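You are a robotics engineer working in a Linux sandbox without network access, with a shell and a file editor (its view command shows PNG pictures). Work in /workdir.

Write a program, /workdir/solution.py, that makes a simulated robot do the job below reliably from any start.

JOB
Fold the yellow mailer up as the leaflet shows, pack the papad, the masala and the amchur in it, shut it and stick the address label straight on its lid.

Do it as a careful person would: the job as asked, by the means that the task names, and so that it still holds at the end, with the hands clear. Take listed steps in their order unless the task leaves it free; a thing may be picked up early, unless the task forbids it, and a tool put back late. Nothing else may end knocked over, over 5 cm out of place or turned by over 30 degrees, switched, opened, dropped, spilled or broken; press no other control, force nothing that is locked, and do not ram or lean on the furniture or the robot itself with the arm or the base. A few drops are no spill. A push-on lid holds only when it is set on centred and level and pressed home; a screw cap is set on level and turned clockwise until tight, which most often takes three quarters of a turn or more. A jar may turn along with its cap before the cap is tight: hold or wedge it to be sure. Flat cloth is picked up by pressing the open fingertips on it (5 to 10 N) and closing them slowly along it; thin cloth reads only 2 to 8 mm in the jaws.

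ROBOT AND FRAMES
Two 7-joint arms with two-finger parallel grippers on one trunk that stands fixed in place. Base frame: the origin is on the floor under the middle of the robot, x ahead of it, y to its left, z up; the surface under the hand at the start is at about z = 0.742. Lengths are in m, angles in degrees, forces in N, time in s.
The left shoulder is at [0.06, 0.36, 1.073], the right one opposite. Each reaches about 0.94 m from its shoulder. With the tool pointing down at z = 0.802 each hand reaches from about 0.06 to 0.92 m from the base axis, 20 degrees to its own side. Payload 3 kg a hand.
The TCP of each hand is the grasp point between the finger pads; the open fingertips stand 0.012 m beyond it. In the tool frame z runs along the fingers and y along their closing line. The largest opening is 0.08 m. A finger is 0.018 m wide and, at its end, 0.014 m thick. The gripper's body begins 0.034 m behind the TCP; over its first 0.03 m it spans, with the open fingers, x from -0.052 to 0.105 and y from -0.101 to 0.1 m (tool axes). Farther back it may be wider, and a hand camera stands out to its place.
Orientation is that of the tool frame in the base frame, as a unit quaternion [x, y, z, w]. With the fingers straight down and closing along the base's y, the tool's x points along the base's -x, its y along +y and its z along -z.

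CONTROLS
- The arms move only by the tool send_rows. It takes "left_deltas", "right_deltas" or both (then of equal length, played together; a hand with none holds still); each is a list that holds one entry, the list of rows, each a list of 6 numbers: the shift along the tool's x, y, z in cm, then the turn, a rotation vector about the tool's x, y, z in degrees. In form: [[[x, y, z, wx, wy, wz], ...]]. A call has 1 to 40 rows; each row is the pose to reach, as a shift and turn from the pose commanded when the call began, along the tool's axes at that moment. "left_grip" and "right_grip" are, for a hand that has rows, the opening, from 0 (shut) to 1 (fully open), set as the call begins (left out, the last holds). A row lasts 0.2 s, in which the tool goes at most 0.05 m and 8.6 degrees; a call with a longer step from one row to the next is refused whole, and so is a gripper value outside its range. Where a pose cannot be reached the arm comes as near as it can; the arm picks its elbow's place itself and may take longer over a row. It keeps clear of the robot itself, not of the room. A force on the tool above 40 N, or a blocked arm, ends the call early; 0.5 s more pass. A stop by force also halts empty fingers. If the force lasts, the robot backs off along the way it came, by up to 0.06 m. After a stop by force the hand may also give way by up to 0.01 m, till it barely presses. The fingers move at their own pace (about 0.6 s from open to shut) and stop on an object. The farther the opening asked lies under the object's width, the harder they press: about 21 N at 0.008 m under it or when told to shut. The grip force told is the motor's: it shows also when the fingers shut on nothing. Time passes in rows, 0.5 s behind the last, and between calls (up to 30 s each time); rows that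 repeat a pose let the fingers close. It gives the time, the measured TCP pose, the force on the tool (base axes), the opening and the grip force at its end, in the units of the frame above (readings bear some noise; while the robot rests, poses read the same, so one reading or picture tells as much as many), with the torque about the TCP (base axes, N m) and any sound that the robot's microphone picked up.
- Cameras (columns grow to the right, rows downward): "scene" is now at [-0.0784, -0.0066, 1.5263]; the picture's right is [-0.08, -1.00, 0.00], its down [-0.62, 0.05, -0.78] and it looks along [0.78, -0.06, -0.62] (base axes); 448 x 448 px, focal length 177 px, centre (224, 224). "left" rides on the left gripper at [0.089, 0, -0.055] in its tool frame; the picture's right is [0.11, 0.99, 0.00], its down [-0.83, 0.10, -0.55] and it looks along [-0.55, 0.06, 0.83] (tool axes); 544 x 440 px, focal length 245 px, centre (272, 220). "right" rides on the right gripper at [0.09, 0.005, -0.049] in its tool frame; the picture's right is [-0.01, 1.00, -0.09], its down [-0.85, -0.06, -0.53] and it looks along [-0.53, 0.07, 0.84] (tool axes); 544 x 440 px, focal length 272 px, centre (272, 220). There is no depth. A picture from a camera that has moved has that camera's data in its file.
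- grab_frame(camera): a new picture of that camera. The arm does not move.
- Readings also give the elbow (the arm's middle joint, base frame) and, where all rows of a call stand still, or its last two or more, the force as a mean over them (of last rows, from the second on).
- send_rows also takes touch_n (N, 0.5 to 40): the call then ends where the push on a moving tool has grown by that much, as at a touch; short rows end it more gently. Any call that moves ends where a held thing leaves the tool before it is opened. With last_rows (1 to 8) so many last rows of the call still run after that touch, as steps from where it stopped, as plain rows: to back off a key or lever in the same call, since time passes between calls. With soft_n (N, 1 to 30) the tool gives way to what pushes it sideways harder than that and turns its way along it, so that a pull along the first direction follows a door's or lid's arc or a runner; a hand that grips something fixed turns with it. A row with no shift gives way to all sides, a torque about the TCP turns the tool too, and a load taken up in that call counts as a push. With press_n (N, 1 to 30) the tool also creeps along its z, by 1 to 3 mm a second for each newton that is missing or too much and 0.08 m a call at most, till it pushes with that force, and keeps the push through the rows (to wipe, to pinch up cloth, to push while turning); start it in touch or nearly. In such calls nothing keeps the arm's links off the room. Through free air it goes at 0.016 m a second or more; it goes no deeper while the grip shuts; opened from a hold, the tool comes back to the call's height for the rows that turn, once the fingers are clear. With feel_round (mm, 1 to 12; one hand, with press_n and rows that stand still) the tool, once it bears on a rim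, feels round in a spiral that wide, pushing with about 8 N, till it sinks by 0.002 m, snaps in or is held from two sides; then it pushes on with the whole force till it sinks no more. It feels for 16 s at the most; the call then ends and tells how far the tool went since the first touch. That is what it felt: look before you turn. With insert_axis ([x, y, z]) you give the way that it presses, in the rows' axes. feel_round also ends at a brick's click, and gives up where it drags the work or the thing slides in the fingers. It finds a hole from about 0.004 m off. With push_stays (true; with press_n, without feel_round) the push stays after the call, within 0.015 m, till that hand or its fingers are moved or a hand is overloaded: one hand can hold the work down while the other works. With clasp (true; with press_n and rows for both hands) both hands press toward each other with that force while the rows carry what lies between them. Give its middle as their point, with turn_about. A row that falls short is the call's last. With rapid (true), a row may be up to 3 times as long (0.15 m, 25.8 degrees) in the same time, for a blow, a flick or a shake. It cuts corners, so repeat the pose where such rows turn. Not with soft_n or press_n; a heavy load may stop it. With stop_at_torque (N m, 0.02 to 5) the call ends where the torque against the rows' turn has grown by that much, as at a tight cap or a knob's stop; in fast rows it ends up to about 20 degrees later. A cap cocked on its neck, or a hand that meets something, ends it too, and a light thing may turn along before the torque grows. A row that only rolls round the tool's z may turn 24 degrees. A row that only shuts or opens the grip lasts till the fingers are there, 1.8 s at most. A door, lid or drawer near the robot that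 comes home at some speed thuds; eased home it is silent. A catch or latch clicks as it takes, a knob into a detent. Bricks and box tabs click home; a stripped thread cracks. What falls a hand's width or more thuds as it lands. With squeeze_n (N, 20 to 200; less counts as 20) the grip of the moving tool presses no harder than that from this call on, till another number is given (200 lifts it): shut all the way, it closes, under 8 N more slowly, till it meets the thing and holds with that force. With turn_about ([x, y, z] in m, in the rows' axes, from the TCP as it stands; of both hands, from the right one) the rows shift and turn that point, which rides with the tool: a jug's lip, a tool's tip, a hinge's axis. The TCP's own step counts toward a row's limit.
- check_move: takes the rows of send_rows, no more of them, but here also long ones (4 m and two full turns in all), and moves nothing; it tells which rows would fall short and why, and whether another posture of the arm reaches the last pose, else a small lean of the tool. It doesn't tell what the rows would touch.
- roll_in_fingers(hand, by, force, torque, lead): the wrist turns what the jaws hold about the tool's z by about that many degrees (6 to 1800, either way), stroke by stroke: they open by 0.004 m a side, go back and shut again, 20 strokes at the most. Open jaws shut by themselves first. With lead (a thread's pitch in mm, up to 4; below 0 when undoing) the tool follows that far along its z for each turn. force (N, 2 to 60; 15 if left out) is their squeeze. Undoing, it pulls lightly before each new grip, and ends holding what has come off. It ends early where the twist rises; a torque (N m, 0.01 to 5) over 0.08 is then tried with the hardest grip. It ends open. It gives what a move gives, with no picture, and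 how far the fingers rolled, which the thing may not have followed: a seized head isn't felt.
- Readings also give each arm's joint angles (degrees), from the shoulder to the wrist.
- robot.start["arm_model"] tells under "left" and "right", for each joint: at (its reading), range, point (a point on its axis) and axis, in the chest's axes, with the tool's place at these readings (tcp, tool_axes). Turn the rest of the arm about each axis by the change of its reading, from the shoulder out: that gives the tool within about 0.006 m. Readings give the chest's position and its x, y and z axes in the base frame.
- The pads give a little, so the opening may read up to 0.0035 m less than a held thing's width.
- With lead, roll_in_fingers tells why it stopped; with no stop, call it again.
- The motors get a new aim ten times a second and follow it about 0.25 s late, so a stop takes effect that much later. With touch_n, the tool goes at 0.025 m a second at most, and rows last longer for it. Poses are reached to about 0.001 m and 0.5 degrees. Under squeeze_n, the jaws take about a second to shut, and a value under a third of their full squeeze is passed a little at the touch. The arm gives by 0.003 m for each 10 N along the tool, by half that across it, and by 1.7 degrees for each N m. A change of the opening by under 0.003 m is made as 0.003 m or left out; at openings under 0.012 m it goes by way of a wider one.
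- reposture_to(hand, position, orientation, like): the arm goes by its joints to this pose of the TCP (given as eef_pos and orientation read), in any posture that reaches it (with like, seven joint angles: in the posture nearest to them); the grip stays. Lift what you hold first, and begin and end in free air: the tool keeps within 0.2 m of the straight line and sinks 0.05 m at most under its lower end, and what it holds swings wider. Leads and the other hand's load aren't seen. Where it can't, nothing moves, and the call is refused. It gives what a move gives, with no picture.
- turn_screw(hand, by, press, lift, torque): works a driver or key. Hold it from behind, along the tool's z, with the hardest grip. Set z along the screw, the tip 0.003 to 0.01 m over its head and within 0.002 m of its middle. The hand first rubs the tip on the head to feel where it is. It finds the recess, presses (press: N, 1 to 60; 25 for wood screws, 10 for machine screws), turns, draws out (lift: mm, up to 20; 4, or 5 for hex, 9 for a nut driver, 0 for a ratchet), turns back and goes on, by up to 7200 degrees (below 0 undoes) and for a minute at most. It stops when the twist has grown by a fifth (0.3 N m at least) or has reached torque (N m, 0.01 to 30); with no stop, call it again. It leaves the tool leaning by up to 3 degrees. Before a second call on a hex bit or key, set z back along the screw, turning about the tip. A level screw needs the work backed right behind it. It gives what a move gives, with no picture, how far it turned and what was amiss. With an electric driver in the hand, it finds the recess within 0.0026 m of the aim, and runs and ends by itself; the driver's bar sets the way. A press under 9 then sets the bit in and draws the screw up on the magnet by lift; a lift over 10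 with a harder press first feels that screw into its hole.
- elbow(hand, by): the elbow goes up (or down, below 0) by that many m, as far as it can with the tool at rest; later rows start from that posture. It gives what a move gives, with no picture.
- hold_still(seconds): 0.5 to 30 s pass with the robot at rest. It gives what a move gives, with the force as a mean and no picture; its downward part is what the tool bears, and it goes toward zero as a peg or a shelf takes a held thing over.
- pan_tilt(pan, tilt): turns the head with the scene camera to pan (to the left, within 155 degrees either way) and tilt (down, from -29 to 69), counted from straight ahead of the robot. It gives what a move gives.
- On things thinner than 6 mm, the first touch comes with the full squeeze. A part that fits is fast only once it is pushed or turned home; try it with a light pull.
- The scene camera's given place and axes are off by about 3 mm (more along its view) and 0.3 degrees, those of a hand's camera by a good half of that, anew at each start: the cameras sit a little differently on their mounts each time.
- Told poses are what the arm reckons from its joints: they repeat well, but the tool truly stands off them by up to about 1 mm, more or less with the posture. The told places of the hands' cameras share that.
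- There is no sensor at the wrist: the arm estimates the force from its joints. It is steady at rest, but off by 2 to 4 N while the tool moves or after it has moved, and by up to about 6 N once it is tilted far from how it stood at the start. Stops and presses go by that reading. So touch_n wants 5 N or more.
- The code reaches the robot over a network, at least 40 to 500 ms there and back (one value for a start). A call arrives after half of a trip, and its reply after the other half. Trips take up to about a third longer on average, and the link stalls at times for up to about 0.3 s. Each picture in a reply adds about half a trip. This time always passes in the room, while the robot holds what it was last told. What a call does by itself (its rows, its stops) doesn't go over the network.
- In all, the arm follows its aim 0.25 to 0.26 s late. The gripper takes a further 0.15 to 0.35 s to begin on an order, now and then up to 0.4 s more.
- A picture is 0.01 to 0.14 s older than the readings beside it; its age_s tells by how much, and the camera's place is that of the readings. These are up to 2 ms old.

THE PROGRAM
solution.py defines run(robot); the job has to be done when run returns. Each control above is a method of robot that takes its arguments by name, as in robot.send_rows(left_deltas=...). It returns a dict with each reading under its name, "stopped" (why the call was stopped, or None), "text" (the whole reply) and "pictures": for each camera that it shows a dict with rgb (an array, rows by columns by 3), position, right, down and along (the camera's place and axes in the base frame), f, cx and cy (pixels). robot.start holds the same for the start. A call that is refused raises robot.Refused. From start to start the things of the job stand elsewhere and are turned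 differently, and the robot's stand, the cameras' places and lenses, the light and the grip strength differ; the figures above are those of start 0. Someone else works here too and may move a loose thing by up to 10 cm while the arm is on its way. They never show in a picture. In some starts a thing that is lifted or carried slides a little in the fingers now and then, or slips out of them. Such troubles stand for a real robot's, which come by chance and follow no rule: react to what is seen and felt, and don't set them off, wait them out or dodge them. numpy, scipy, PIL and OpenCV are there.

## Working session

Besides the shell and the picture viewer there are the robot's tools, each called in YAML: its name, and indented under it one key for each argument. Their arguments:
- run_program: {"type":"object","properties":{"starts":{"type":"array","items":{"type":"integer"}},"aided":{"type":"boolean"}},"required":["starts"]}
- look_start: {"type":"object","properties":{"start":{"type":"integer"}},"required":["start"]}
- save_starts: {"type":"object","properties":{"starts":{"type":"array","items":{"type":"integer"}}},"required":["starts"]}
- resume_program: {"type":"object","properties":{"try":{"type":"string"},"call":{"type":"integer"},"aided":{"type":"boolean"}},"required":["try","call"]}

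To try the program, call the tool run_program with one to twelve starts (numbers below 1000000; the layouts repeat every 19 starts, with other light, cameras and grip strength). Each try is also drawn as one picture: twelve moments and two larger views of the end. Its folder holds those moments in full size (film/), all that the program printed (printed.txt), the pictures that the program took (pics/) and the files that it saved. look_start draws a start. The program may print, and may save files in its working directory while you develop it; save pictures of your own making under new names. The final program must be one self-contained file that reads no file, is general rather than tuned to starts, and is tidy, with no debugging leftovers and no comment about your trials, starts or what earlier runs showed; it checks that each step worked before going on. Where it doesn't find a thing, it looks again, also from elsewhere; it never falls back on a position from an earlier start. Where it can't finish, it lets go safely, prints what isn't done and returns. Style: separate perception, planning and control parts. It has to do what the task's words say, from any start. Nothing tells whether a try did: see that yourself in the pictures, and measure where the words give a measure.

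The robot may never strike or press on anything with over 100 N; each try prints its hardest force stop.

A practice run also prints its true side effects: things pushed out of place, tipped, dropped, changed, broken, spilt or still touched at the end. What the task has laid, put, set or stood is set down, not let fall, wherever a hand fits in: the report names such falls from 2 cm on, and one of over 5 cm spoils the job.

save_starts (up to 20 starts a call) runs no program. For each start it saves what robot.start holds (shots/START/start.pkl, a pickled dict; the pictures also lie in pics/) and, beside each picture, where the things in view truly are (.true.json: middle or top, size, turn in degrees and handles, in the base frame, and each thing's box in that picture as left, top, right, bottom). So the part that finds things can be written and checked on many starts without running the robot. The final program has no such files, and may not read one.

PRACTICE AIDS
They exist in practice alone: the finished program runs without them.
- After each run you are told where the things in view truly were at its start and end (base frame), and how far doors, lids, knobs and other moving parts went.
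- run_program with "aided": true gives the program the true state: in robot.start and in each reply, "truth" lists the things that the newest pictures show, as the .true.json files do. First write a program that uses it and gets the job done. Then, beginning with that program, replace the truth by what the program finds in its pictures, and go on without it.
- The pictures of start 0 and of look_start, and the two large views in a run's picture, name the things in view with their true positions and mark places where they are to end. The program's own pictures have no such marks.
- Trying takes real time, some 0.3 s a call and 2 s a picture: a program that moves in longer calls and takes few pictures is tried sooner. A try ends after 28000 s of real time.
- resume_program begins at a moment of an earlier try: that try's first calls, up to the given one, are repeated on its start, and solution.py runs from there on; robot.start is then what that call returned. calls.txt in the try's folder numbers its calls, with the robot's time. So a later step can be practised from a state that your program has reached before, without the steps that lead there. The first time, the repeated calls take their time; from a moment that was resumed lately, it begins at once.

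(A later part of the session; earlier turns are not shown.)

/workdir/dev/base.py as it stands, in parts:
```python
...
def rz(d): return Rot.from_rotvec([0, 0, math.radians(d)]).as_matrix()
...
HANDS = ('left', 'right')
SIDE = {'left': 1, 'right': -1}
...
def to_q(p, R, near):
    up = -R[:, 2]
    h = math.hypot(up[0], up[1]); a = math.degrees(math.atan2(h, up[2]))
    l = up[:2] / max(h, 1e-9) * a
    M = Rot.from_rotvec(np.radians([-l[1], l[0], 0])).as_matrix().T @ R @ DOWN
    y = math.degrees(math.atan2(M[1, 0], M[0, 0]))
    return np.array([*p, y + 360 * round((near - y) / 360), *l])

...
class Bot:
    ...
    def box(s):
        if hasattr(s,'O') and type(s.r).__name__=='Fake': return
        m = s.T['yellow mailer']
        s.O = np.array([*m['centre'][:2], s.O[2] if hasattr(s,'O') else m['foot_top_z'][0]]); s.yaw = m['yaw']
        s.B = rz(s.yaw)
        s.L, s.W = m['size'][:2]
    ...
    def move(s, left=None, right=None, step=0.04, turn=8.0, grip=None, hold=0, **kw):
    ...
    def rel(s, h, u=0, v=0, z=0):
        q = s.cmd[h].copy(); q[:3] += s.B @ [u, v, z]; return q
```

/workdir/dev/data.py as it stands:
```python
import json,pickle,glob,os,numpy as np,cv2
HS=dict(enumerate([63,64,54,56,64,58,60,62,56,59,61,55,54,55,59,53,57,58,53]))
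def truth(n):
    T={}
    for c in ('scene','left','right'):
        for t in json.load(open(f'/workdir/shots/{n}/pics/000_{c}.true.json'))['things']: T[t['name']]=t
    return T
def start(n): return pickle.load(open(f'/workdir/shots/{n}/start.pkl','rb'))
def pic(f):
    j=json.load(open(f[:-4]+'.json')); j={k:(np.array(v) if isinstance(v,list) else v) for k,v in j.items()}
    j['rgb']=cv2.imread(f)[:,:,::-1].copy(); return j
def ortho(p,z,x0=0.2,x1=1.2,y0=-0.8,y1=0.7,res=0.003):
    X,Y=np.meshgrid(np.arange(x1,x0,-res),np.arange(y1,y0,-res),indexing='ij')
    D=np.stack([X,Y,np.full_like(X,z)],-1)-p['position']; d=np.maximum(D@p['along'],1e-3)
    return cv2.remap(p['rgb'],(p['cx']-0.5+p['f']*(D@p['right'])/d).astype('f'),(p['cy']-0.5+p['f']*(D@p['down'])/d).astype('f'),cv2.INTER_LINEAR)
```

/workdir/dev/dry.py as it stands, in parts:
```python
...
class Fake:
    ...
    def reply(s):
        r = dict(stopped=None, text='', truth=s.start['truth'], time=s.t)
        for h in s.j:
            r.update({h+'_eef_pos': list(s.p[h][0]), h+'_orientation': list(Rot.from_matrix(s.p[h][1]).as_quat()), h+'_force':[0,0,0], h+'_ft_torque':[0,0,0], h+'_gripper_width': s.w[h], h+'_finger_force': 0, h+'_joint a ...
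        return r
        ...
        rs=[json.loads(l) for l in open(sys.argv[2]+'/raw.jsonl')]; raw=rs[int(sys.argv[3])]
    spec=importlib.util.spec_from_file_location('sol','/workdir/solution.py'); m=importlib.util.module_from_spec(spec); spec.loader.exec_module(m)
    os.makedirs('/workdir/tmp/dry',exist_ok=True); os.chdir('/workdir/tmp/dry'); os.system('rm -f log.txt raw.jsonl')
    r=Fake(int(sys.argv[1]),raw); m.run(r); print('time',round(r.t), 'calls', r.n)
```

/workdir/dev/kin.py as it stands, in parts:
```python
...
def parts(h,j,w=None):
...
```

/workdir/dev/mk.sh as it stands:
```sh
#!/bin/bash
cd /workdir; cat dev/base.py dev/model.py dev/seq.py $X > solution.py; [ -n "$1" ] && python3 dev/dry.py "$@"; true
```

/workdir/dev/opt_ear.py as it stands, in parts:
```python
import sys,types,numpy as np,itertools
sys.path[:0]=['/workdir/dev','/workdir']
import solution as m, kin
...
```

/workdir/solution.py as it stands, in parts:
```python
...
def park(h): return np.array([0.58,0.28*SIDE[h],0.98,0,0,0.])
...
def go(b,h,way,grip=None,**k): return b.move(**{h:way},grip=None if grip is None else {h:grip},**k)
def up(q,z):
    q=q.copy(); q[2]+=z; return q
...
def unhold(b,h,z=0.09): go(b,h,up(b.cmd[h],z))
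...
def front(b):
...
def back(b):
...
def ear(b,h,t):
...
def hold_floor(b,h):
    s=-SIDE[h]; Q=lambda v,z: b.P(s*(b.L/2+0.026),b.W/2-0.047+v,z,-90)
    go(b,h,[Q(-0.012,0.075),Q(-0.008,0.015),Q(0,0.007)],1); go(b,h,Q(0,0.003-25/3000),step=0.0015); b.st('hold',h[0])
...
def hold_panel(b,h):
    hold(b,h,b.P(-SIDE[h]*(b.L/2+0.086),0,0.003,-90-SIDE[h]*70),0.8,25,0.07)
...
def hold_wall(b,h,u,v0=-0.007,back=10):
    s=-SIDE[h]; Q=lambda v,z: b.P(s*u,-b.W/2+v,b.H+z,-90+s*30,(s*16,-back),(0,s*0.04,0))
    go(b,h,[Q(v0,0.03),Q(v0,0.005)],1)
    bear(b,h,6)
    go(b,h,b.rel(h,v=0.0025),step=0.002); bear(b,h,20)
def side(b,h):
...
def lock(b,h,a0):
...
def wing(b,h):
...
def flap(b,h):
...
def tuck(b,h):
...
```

View /workdir/tmp/a.png

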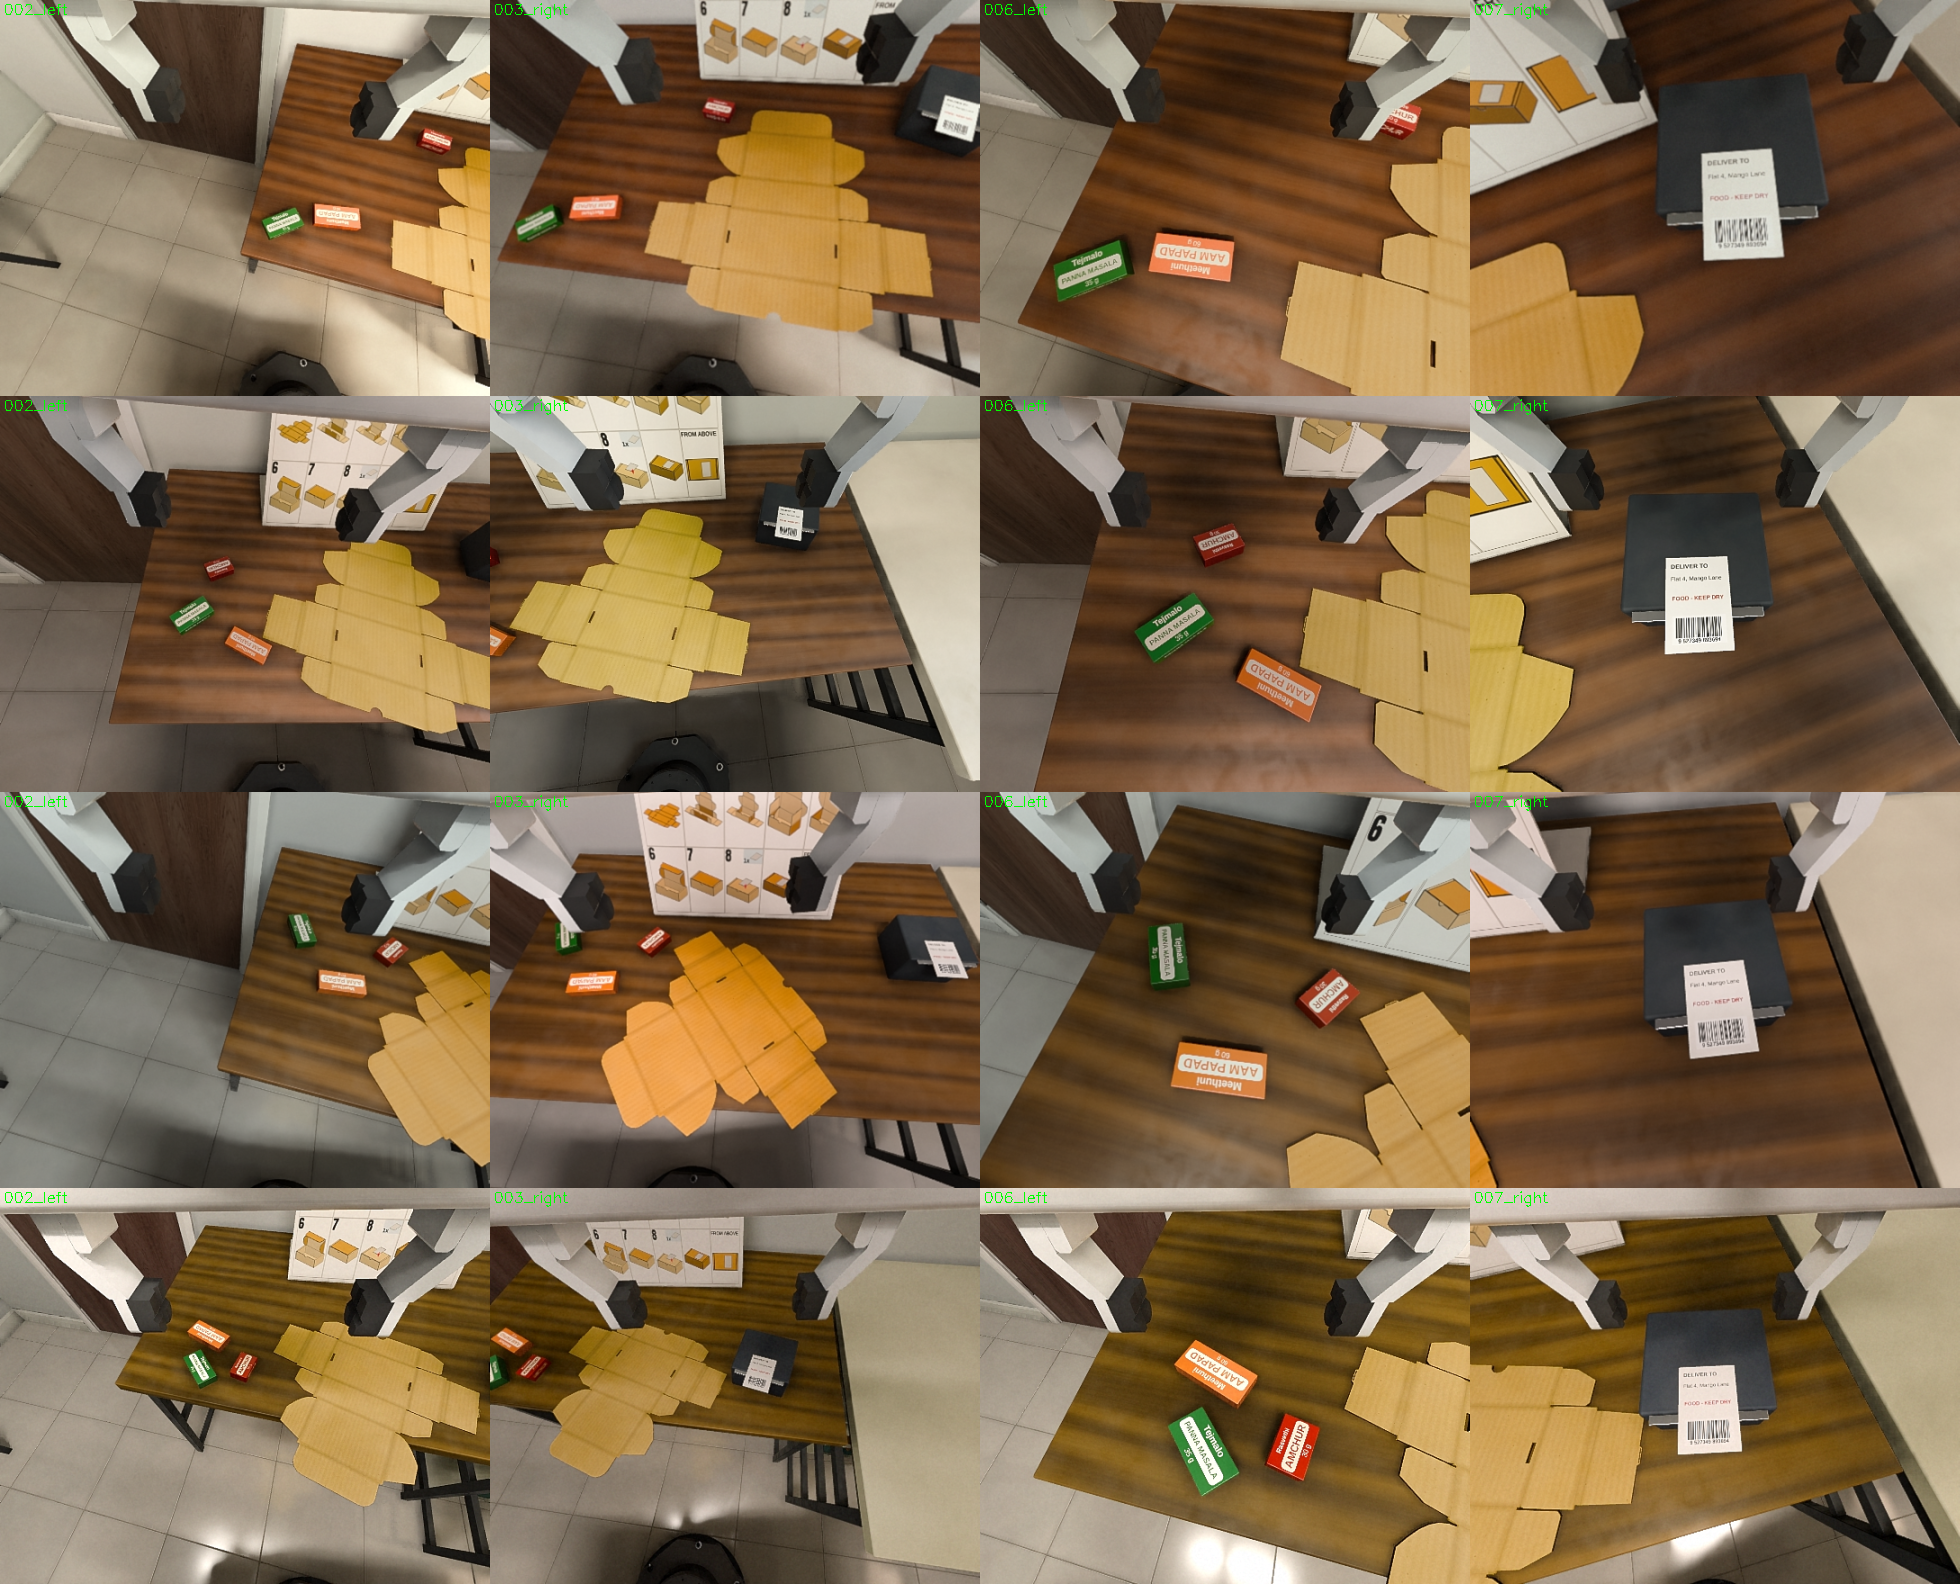

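```bash
cd /workdir && cat > tmp/rec_x.py <<'E'
def run(robot):
    b = Bot(robot); b.box(); b.H=0.058; b.O[:]=(0.53,0,0.74); b.yaw=-90; b.B=rz(-90); P=b.P
    def tag(t): robot.tag=t
    tag(None); b.move(left=park('left'),right=park('right'))
    tag('front'); front(b); tag('back'); back(b); tag(None)
    b.move(left=P(-0.2,-0.01,0.08),right=P(0.24,-0.03,0.08)); tag('earR')
    hold_floor(b,'left'); b.box(); ear(b,'right',1)
    go(b,'left',[b.rel('left',v=-0.008,z=0.015),b.rel('left',v=-0.012,z=0.09)]); b.box(); hold_wall(b,'left',0.03); ear(b,'right',-1); tag('earL')
    hold_panel(b,'right'); go(b,'left',[up(b.cmd['left'],0.03),P(-0.24,-0.01,0.08)]); b.box()
    ear(b,'left',1); ear(b,'left',-1); unhold(b,'right',0.1)
    for h,o in (('left','right'),('right','left')):
        tag('side'+h[0]); hold_wall(b,o,b.L/2-0.028); a0=side(b,h); go(b,o,[up(b.cmd[o],0.03),b.P(SIDE[h]*0.24,-0.022,0.1)]); lock(b,h,a0)
        go(b,h,b.P(-SIDE[h]*0.2,-0.022,0.12))
    tag('wingR'); hold_wall(b,'left',0.035,-0.002,18); b.box(); wing(b,'right')
    go(b,'left',[up(b.cmd['left'],0.03),P(-0.24,-0.03,0.1)]); go(b,'right',P(0.2,-0.08,0.1))
    tag('wingL'); hold_wall(b,'right',0.035,-0.002,18); b.box(); wing(b,'left')
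    go(b,'right',[up(b.cmd['right'],0.03),P(0.24,-0.03,0.1)]); go(b,'left',P(-0.2,-0.08,0.1))
    tag('flap'); hold_wall(b,'left',b.L/2-0.022,-0.005,14); b.box(); flap(b,'right')
    go(b,'left',[up(b.cmd['left'],0.025),P(-0.25,-0.07,0.1,-150)]); tag('tuck'); tuck(b,'right')
def chk(*a): pass
E
X=tmp/rec_x.py dev/mk.sh; cat > tmp/scan.py <<'E'
import sys,os,pickle; sys.path.insert(0,'/workdir/dev')
import numpy as np, dry, kin, importlib.util
from base import *
class Fake(dry.Fake):
    rec={}; tag=None
    def send_rows(s,**a):
        hs=[h for h in s.j if h+'_deltas' in a]; p0=dict(s.p)
        for h in hs: s.w[h]=a.get(h+'_grip',s.w[h]/0.08)*0.08
        for i in range(len(a[hs[0]+'_deltas'][0])):
            for h in hs:
                row=np.array(a[h+'_deltas'][0][i]); p,R=p0[h]; s.p[h]=(p+R@row[:3]/100,R@Rot.from_rotvec(np.radians(row[3:])).as_matrix())
            if s.tag:
                L=s.rec.setdefault(s.tag,[])
                if not L or max(np.linalg.norm(s.p[h][0]-L[-1][0][h][0])+0.15*np.linalg.norm(s.p[h][1]-L[-1][0][h][1]) for h in s.j)>0.035: L.append((dict(s.p),dict(s.w)))
        return s.reply()
spec=importlib.util.spec_from_file_location('sol','/workdir/solution.py'); m=importlib.util.module_from_spec(spec); spec.loader.exec_module(m)
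os.chdir('/workdir/tmp/dry'); r=Fake(3); J0=dict(r.j); m.run(r); print({k:len(v) for k,v in r.rec.items()})
pickle.dump(r.rec,open('/workdir/tmp/rec.pkl','wb'))
def ev(a):
    x,y,yaw=a; T=rz(yaw+90); out=[]
    for tag,L in r.rec.items():
        j=dict(J0); d=9; bad=''
        for P,w in L:
            for h in j:
                jj,e=kin.ik(h,j[h],T@(P[h][0]-[0.53,0,0])+[x,y,0],T@P[h][1],it=40)
                if e>0.002: bad+=h[0].upper()
                j[h]=jj; rg=np.array(kin.AM[h]['range'])
                if np.minimum(jj-rg[:,0],rg[:,1]-jj).min()<4 or jj[3]<35: bad+=h[0]
            A,B=[kin.parts(h,j[h],w[h]) for h in j]
            A,B=[(np.vstack([v[0][::3] if len(v[0])>30 else v[0] for v in X.values()]),np.concatenate([np.full(len(v[0][::3] if len(v[0])>30 else v[0]),v[1]) for v in X.values()])) for X in (A,B)]
            d=min(d,(kin.cdist(A[0],B[0])-A[1][:,None]-B[1]).min())
        out.append(f"{d*1000:4.0f}{''.join(sorted(set(bad)))[:2]:2s}")
    return f'{x:.2f} {y:5.2f} {yaw:5.0f} '+' '.join(out)
from multiprocessing import Pool
with Pool(2) as p:
    for l in p.imap(ev,[(x,y,yaw) for x,y in ((0.45,0),(0.55,0.1),(0.55,0),(0.68,0),(0.45,-0.25),(0.58,-0.25)) for yaw in (-130,-115,-100,-85,-70,-55,-40)]): print(l)
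E
OMP_NUM_THREADS=1 python3 tmp/scan.py
```

```text
{'front': 36, 'back': 78, 'earR': 40, 'earL': 47, 'sidel': 26, 'sider': 27, 'wingR': 32, 'wingL': 32, 'flap': 33, 'tuck': 12}
0.45  0.00  -130  -34r    45LR   47Rr   98r    15Rr   31Rr  109Rr   95Rr  -15Rr   43  
0.45  0.00  -115   14Rr   77Rr   44Rr  102Ll   31r    31r    77r    95Rr  -13r    60  
0.45  0.00  -100   31Rr   87Rr   44Rr   97Ll   31     31     96     95Rr   -4     91  
0.45  0.00   -85   31Rr   88Rr   44    102Ll   31     31     96     95     39    128l 
0.45  0.00   -70   31Rr   88     44Ll  102Ll   31     31     96Ll   95l    39Ll  111Ll
0.45  0.00   -55   31r    88     44Ll  102Ll   31l    31Ll   96l    95Ll   39Ll  114Ll
0.45  0.00   -40   31Ll   88     44Ll  103Ll   31l    31Ll   96l    95Ll   39Ll  128l 
0.55  0.10  -130  -31    -30Ll   31Rr   97     -9     30     84Rr   95    -18     34  
0.55  0.10  -115    2    -12Ll   44     97      9     31     91r    95    -13     43  
0.55  0.10  -100   22     72l    44    102Ll   31     31     96     95     -5     60  
0.55  0.10   -85   31     84     44     94Ll   31     31     96     95     15     93  
0.55  0.10   -70   31     88     44    102Ll   31     31     96     95     39    128  
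0.55  0.10   -55   31     88     44    102Ll   31     31     96Ll   95     39Ll  128l 
0.55  0.10   -40  -79Rr   88     44Ll  102Ll   31     31Ll  -19LR   95Ll   39Ll  125Ll
0.55  0.00  -130  -15    -21Ll   44Rr   94      3     31     64Rr   95r    -1     43  
0.55  0.00  -115   15     21Ll   44    101     29     31     93     95     12     57  
0.55  0.00  -100   31    -20Ll   44    102     31     31     96     95     39     83  
0.55  0.00   -85   31     88     44    102     31     31     96     95     39    122  
0.55  0.00   -70   31     88     44    102     31     31     96     95     39    128  
0.55  0.00   -55   31     88     44    102l    31     31     97Ll   95Ll   39Ll  128  
0.55  0.00   -40   31     88     44l   102Ll   31l    31Ll   96LR   95Ll   39Ll  128  
0.68  0.00  -130  -57Ll  -65Ll   44    102Ll   -6     31     96      7Ll    3     42  
0.68  0.00  -115  -36    -22Ll   44    102     15     31     96     95Ll   19     56  
0.68  0.00  -100    2     24Ll   44    102     31     31     96     95     39     80  
0.68  0.00   -85   31     64Ll   44    102     31     31     96     95     39    115  
0.68  0.00   -70   32    -33Ll   44    102     31     31     96     95     39    128  
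0.68  0.00   -55  -39Rr   88     -1Rr  102     31     31    -17Rr   95     39r   128  
0.68  0.00   -40   -1Rr   88Rr  -19Rr   74Rl   31Rr   31Rr   70Rr   95r   -20Rr  120  
0.45 -0.25  -130  -54Rr   16LR   44Rr   69Rr   -4Rr   31Rr   96Rr  244Rr   39Rr   86  
0.45 -0.25  -115  -65Rr   57LR   50Rr  102r    31Rr   31Rr   96Rr   89Rr   39Rr  120  
0.45 -0.25  -100   31Rr   88LR   29r   102     31     31     96Rr   95Rr   39    128  
0.45 -0.25   -85   -4Rr   88Rr   44Rr  102     31     31     96     95     39    128Rr
0.45 -0.25   -70   34Rr   88     44r   100Ll   31     31     96     95     39    128r 
0.45 -0.25   -55   31Rr   88     44     88Ll   31l    31l    96l    95l    39l    27Rr
0.45 -0.25   -40   31l    88     44Ll   78Ll   31Ll   20Ll   96Ll   95Ll   32Ll   27Rr
0.58 -0.25  -130  -53LR   -4LR   41Rl  102L    28     31     96    -13Ll   39     75  
0.58 -0.25  -115   -7Ll   58LR   31Rr  102     31     31     96     95lr   39    106  
0.58 -0.25  -100   20LR   76Ll   44r   102     31     31     96     95     39    128  
0.58 -0.25   -85   34Ll   88Ll   44    102     31     31     96     95     39    128  
0.58 -0.25   -70   31l    88Ll   44    102     31     31     96     95     39    114  
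0.58 -0.25   -55   32     88     44     90l    31     31     96     95     39     70  
0.58 -0.25   -40   31     88     44l    72Ll   31l    18l   -13LR   95Ll   39Ll   52  
```

```bash
cd /workdir && python3 - <<'E'
import json,numpy as np,sys
sys.path.insert(0,'dev')
from base import *
for r in ('033_start3','049_start3','055_start3'):
    rs=[json.loads(l) for l in open(f'runs/{r}/raw.jsonl')]; rs=[x for x in rs if 'left_eef_pos' in x]
    print(r)
    for h in HANDS:
        last=None
        for x in rs:
            j=np.array(x[h+'_joint angles'])
            if last is None or np.abs(j-last).max()>32:
                q=to_q(np.array(x[h+'_eef_pos']),Rot.from_quat(x[h+'_orientation']).as_matrix(),0)
                print(h[0],q[:3].round(2),q[3:].round().astype(int),j.round().astype(int)); last=j
E
```

```text
033_start3
l [0.39 0.36 1.08] [0 0 0] [  0 -40   0 154   0  66   0]
l [0.58 0.28 0.98] [0 0 0] [  3   3   6 129   0  48   9]
l [0.57 0.14 0.84] [-109    3    9] [ -2  26  24 125   0  31 -90]
l [0.48 0.12 0.75] [-70  -4  10] [ 16  29  13 141  10   3 -54]
l [0.51 0.07 0.76] [29 13  7] [ 31  34   0 121  24  35  39]
l [0.54 0.28 0.85] [-40   0   0] [ 13  13  -3 140   1  27 -31]
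l [0.57 0.18 0.87] [-59  -1  29] [-21  20  36 133  36  27 -78]
l [0.41 0.2  0.85] [31  0  0] [  5   1  19 159  -1  20  57]
l [0.43 0.18 0.84] [-59  -5   8] [ -4   6  31 159  16   8 -48]
r [ 0.57 -0.12  0.98] [0 0 0] [ 20   8   5 123  -1  49  26]
r [ 0.51 -0.04  0.84] [70 -3 -9] [ 19  22  15 132   1  19 -39]
r [ 0.54 -0.06  0.75] [110   3  -9] [  5  39  24 122 -14  22 -74]
r [ 0.58 -0.28  0.98] [0 0 0] [ -4   3  12 130  -1  48   9]
r [ 0.37 -0.16  0.85] [119   0   0] [ 12  -2  21 162   2  20 -88]
r [ 0.48 -0.06  0.78] [121   8 -13] [ -4  33  34 132  -7  21 -89]
r [ 0.53 -0.02  0.76] [31  3  2] [ 21  39  14 115 -17  31  16]
r [ 0.6  -0.12  0.76] [121   5  -9] [-11  45  32 113 -25  32 -86]
049_start3
l [0.54 0.17 0.84] [-92   0  10] [-14  20  32 137  -3  23 -72]
l [0.51 0.2  0.83] [4 0 0] [ 13  14   6 142  -4  23  26]
l [0.61 0.19 0.77] [-31 -25  16] [  0  39  14 132  -9 -18 -13]
l [0.53 0.17 0.78] [  4 -22  -1] [ 48  32 -14 141  37 -11   3]
l [0.42 0.17 0.78] [39  0  0] [ 64  22 -27 150  43  14  35]
l [0.5  0.23 0.79] [4 0 0] [ 47  23 -25 142  31  19  -2]
l [0.51 0.08 0.82] [4 0 0] [ 41  23  -8 131   7  26  32]
r [ 0.52 -0.17  0.84] [ 88   0 -10] [-22  21  39 140  -9  22 -64]
r [ 0.52 -0.24  0.83] [4 0 0] [  0  15  13 143  -8  23  17]
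r [ 0.64 -0.17  0.77] [ 39 -23 -18] [ -5  42  18 126 -14 -13 -18]
r [ 0.55 -0.16  0.78] [  4 -22  -2] [ 40  32 -10 138  26 -11   2]
r [ 0.44 -0.18  0.78] [-31   0   0] [ 52  21 -20 149  31  13  34]
r [ 0.53 -0.23  0.79] [4 0 0] [ 34  24 -16 138  18  20  -1]
r [ 0.54 -0.17  0.76] [74  0  0] [ 26  31  -4 131   5  18 -56]
r [ 0.5 -0.1  0.8] [ 34  -9 -16] [ 16  24  19 140  48   2 -49]
r [ 0.65 -0.16  0.85] [  4   1 -20] [ 15  30   2 113  32  37 -14]
055_start3
l [0.49 0.24 0.85] [5 0 0] [ 13   8   2 147  -1  24  21]
l [0.45 0.41 0.76] [ 4 -6  0] [ -9  22   5 157  19  -5 -20]
l [0.46 0.17 0.86] [ 5 -6 -1] [ 20   5   5 151 -11  19  40]
l [ 0.53 -0.03  0.83] [ 5 -6  0] [ 35  30   5 117 -14  29  56]
l [0.46 0.17 0.86] [ 5 -6 -1] [ 23   5   2 151 -10  19  40]
l [0.63 0.46 0.76] [ 0 -6  0] [ -6  36  -3 123  11  16 -18]
l [0.46 0.17 0.86] [ 5 -6 -1] [ 25   5   1 151 -10  19  40]
l [ 0.53 -0.01  0.78] [ 5 -6 -1] [ 36  35   2 118 -14  22  55]
l [0.46 0.17 0.86] [ 5 -6 -1] [ 25   5   1 151 -10  19  40]
l [0.6  0.36 0.76] [-2 -6  0] [  4  32  -2 130   7  12  -7]
l [0.47 0.17 0.87] [ 4 -6  0] [ 25   5   0 151  -8  19  37]
l [0.49 0.07 0.81] [-26 -19  15] [ 26  25   8 145   6 -14   1]
l [0.49 0.24 0.85] [4 0 0] [ 19   8  -3 148   1  24  19]
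l [0.6  0.18 0.83] [ 5 -3 35] [ -3  27  17 125  58  30 -34]
l [0.44 0.2  0.85] [5 0 0] [ 22   4   1 154   0  22  28]
l [0.49 0.1  0.81] [-25 -16  15] [ 13  24  18 147   9 -11  -6]
l [0.45 0.25 0.85] [-56   0   0] [ -3   4  18 155  -3  21 -37]
r [ 0.52 -0.08  0.83] [ 5 -1  1] [ 43  22 -11 130   6  28  22]
r [ 0.62 -0.16  0.82] [  4   2 -35] [ 12  31   2 117  56  41 -36]
r [ 0.47 -0.2   0.85] [4 0 0] [ 35   8 -13 149   5  24  14]
r [ 0.5  -0.07  0.81] [ 34 -17 -17] [ 11  28  26 142  28 -12 -31]
r [ 0.53 -0.24  0.85] [5 0 0] [ 34  14 -18 140  10  27   2]
r [ 0.59 -0.02  0.97] [94  0  0] [ 37  21  -5 106   2  53 -63]
r [ 0.52 -0.03  0.86] [ 94 -15  -1] [ 48  19 -11 132 -15  17 -42]
```

```bash
cd /workdir && mkdir -p src && cat > src/a_geometry.py <<'E'
"""Folds a roll-end mailer, packs three cartons in it, shuts it and sticks the address label on.

The file has four parts: geometry, perception, planning and control.
Lengths are in metres, angles in degrees, forces in newtons.
"""
import heapq
import math
from dataclasses import dataclass, field, replace

import cv2
import numpy as np
from scipy.spatial.transform import Rotation

# ======================================================================================
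# Geometry
# ======================================================================================

HANDS = ('left', 'right')
OTHER = {'left': 'right', 'right': 'left'}
SIGN = {'left': -1, 'right': 1}     # the side of the mailer (its u axis) on which a hand works
TIP = 0.0127                        # from the TCP to the end of the fingers
FINGER = 0.014                      # thickness of a finger
JAWS = 0.08                         # widest opening
CARD = 0.003                        # thickness of the mailer's card
RIM = 0.0066                        # width of the strip on top of a double wall
UP = np.array([0., 0., 1.])
DOWN = np.diag([-1., 1., -1.])
SQUARE = np.array([[-1, -1], [1, -1], [1, 1], [-1, 1]]) / 2


def unit(v):
    v = np.asarray(v, float)
    return v / np.maximum(np.linalg.norm(v, axis=-1, keepdims=True), 1e-12)


def cs(angle):
    return math.cos(math.radians(angle)), math.sin(math.radians(angle))


def wrap(angle, period=360):
    return (angle + period / 2) % period - period / 2


def turn(vector):
    """The rotation matrix of a rotation vector given in degrees."""
    size = math.hypot(*vector)
    if size < 1e-9:
        return np.eye(3)
    x, y, z = (part / size for part in vector)
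    cross = np.array([[0, -z, y], [z, 0, -x], [-y, x, 0]])
    c, s = cs(size)
    return np.eye(3) + s * cross + (1 - c) * cross @ cross


def rz(angle):
    return turn((0, 0, angle))


def tool_axes(pose):
    """A hand's pose is [x, y, z, yaw, lean toward x, lean toward y]; these are its tool axes."""
    return turn((-pose[5], pose[4], 0)) @ rz(pose[3]) @ DOWN


def pose_of(position, axes, near_yaw):
    up = -axes[:, 2]
    lean = unit(up[:2]) * math.degrees(math.atan2(math.hypot(*up[:2]), up[2]))
    upright = turn((lean[1], -lean[0], 0)) @ axes @ DOWN
    yaw = math.degrees(math.atan2(upright[1, 0], upright[0, 0]))
    return np.array([*position, near_yaw + wrap(yaw - near_yaw), *lean])


def tip_pose(point, yaw, lean=(0, 0), offset=(0, 0, 0)):
    """The pose that brings the middle of the fingers' end, plus an offset in tool axes, to a point."""
    pose = np.array([0, 0, 0, yaw, *lean], float)
    pose[:3] = point - tool_axes(pose) @ (np.add(offset, (0, 0, TIP)))
    return pose


def tip_of(pose):
    return pose[:3] + tool_axes(pose)[:, 2] * TIP


def shifted(pose, by):
    return pose + np.r_[by, 0, 0, 0]


def raised(pose, by):
    return shifted(pose, by * UP)


def lift(flat, z):
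    """Points of the plane, at a height."""
    flat = np.asarray(flat, float)
    return np.concatenate([flat, np.full(flat.shape[:-1] + (1,), z)], -1)


@dataclass
class Block:
    """An upright cuboid: the middle of its foot, its turn and its size."""
    x: float
    y: float
    z: float
    yaw: float
    length: float
    width: float
    height: float

    @property
    def origin(self):
        return np.array([self.x, self.y, self.z])

    def to_base(self, points):
        return np.asarray(points, float) @ rz(self.yaw).T + self.origin

    def to_local(self, points):
        return (np.asarray(points, float) - self.origin) @ rz(self.yaw)

    def corners(self, z=0.):
        return self.to_base(lift(SQUARE * (self.length, self.width), z))

    def gap(self, points):
        """How far points of the plane lie outside the footprint; negative inside."""
        out = np.abs((points[..., :2] - (self.x, self.y)) @ rz(self.yaw)[:2, :2]) - (self.length / 2, self.width / 2)
        return np.linalg.norm(np.maximum(out, 0), axis=-1) + np.minimum(out.max(-1), 0)

    def get(self, name):
        return getattr(self, name)

    def but(self, **values):
        return replace(self, **values)


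@dataclass
class Mailer(Block):
    """The mailer: its floor and its hinge angles. Its u axis points right, its v axis toward the lid."""
    angles: dict = field(default_factory=dict)

    def get(self, name):
        return getattr(self, name) if hasattr(self, name) else self.angles.get(name, 0.)

    def but(self, **values):
        hinges = {name: values.pop(name) for name in list(values) if not hasattr(self, name)}
        return replace(self, angles={**self.angles, **hinges}, **values)

    def pattern(self):
        """Panel name -> (parent, point on its hinge, direction away from it, outline) on the flat blank."""
        a, b, h = self.length / 2, self.width / 2, self.height
        wing, flap, ear = h - 0.009, h - 0.0055, 0.9 * b
        e, w, f = a - 0.0033, a - 0.011, a - 0.0145
        v1, v2 = b + h, 3 * b + h - 0.0033
        u1, u2, u3 = a + h, a + h + RIM, a + 2 * h + RIM - 0.002

        def band(u, low, high):
            return [(-u, low), (u, low), (u, high), (-u, high)]

        corner = [(f + 0.025 * (c - 1), v2 + flap + 0.025 * (s - 1)) for c, s in map(cs, (0, 22.5, 45, 67.5, 90))]
        panels = {
            'floor': (None, (0, 0), (1, 0), band(a, -b, b)),
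            'front': ('floor', (0, -b), (0, -1), band(e, 0.0015 - v1, -b)),
            'back': ('floor', (0, b), (0, 1), band(e, b, v1)),
            'lid': ('back', (0, v1), (0, 1), band(w, v1, v2)),
            'flap': ('lid', (0, v2), (0, 1), [(-f, v2), (f, v2)] + corner + [(-u, v) for u, v in corner[::-1]])}
        ear_shape = [(e, b + 0.002), (e + ear - 0.004, b + 0.0025), (e + ear, b + 0.0065), (e + ear, b + 0.69 * h),
                     (e + 0.47 * ear, v1 - 0.004), (e, v1 - 0.003)]
        curve = [(0, 0.003), (0.2, 0.005), (0.45, 0.012), (0.7, 0.023), (0.88, 0.034), (1, 0.045)]
        wing_shape = [(w + k * wing, v1 + d) for k, d in curve] + [(w + wing, v2 - 0.0075 - wing / 3), (w, v2 - 0.0075)]
        for side, s in SIGN.items():
            def add(name, parent, hinge, shape, t=1):
                panels[f'{side}_{name}'] = parent, (s * hinge, 0), (s, 0), [(s * u, t * v) for u, v in shape][::s * t]
            add('outer', 'floor', a, [(a, -b - 0.0015), (u1, -b - 0.0015), (u1, b + 0.0015), (a, b + 0.0015)])
            add('rim', side + '_outer', u1, [(u1, CARD - b), (u2, CARD - b), (u2, b - CARD), (u1, b - CARD)])
            add('inner', side + '_rim', u2, [(u2, CARD - b), (u3, 0.006 - b), (u3, b - 0.006), (u2, b - CARD)])
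            add('front_ear', 'front', e, ear_shape, -1)
            add('back_ear', 'back', e, ear_shape)
            add('wing', 'lid', w, wing_shape)
        return panels

    def panels(self):
        """Panel name -> (outline of its middle plane, normal of its inner face) in the base frame."""
        placed, out = {None: (rz(self.yaw), self.origin)}, {}
        for name, (parent, at, away, outline) in self.pattern().items():
            axes, origin = placed[parent]
            at = np.array([*at, CARD / 2])
            fold = turn((self.get(name) * away[1], -self.get(name) * away[0], 0))
            axes, origin = placed[name] = axes @ fold, origin + axes @ (at - fold @ at)
            out[name] = lift(outline, CARD / 2) @ axes.T + origin, axes[:, 2]
        return out
E
python3 - <<'E'
import sys; sys.path.insert(0,'/workdir/dev')
from data import *
ims=[]
for n in (0,2,4,8,9,11,13,14,17,18):
    p=start(n)['pictures']['scene']; im=ortho(p,0.74,res=0.004).astype('f')
    Y=np.minimum(im[...,0],im[...,1])-im[...,2]
    ims.append(np.clip(Y*2,0,255))
cv2.imwrite('/workdir/tmp/a.png',np.vstack([np.hstack(ims[i:i+5]) for i in (0,5)]))
E
```

```text
[ WARN:0@0.060] global loadsave.cpp:1063 imwrite_ Unsupported depth image for selected encoder is fallbacked to CV_8U.
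```

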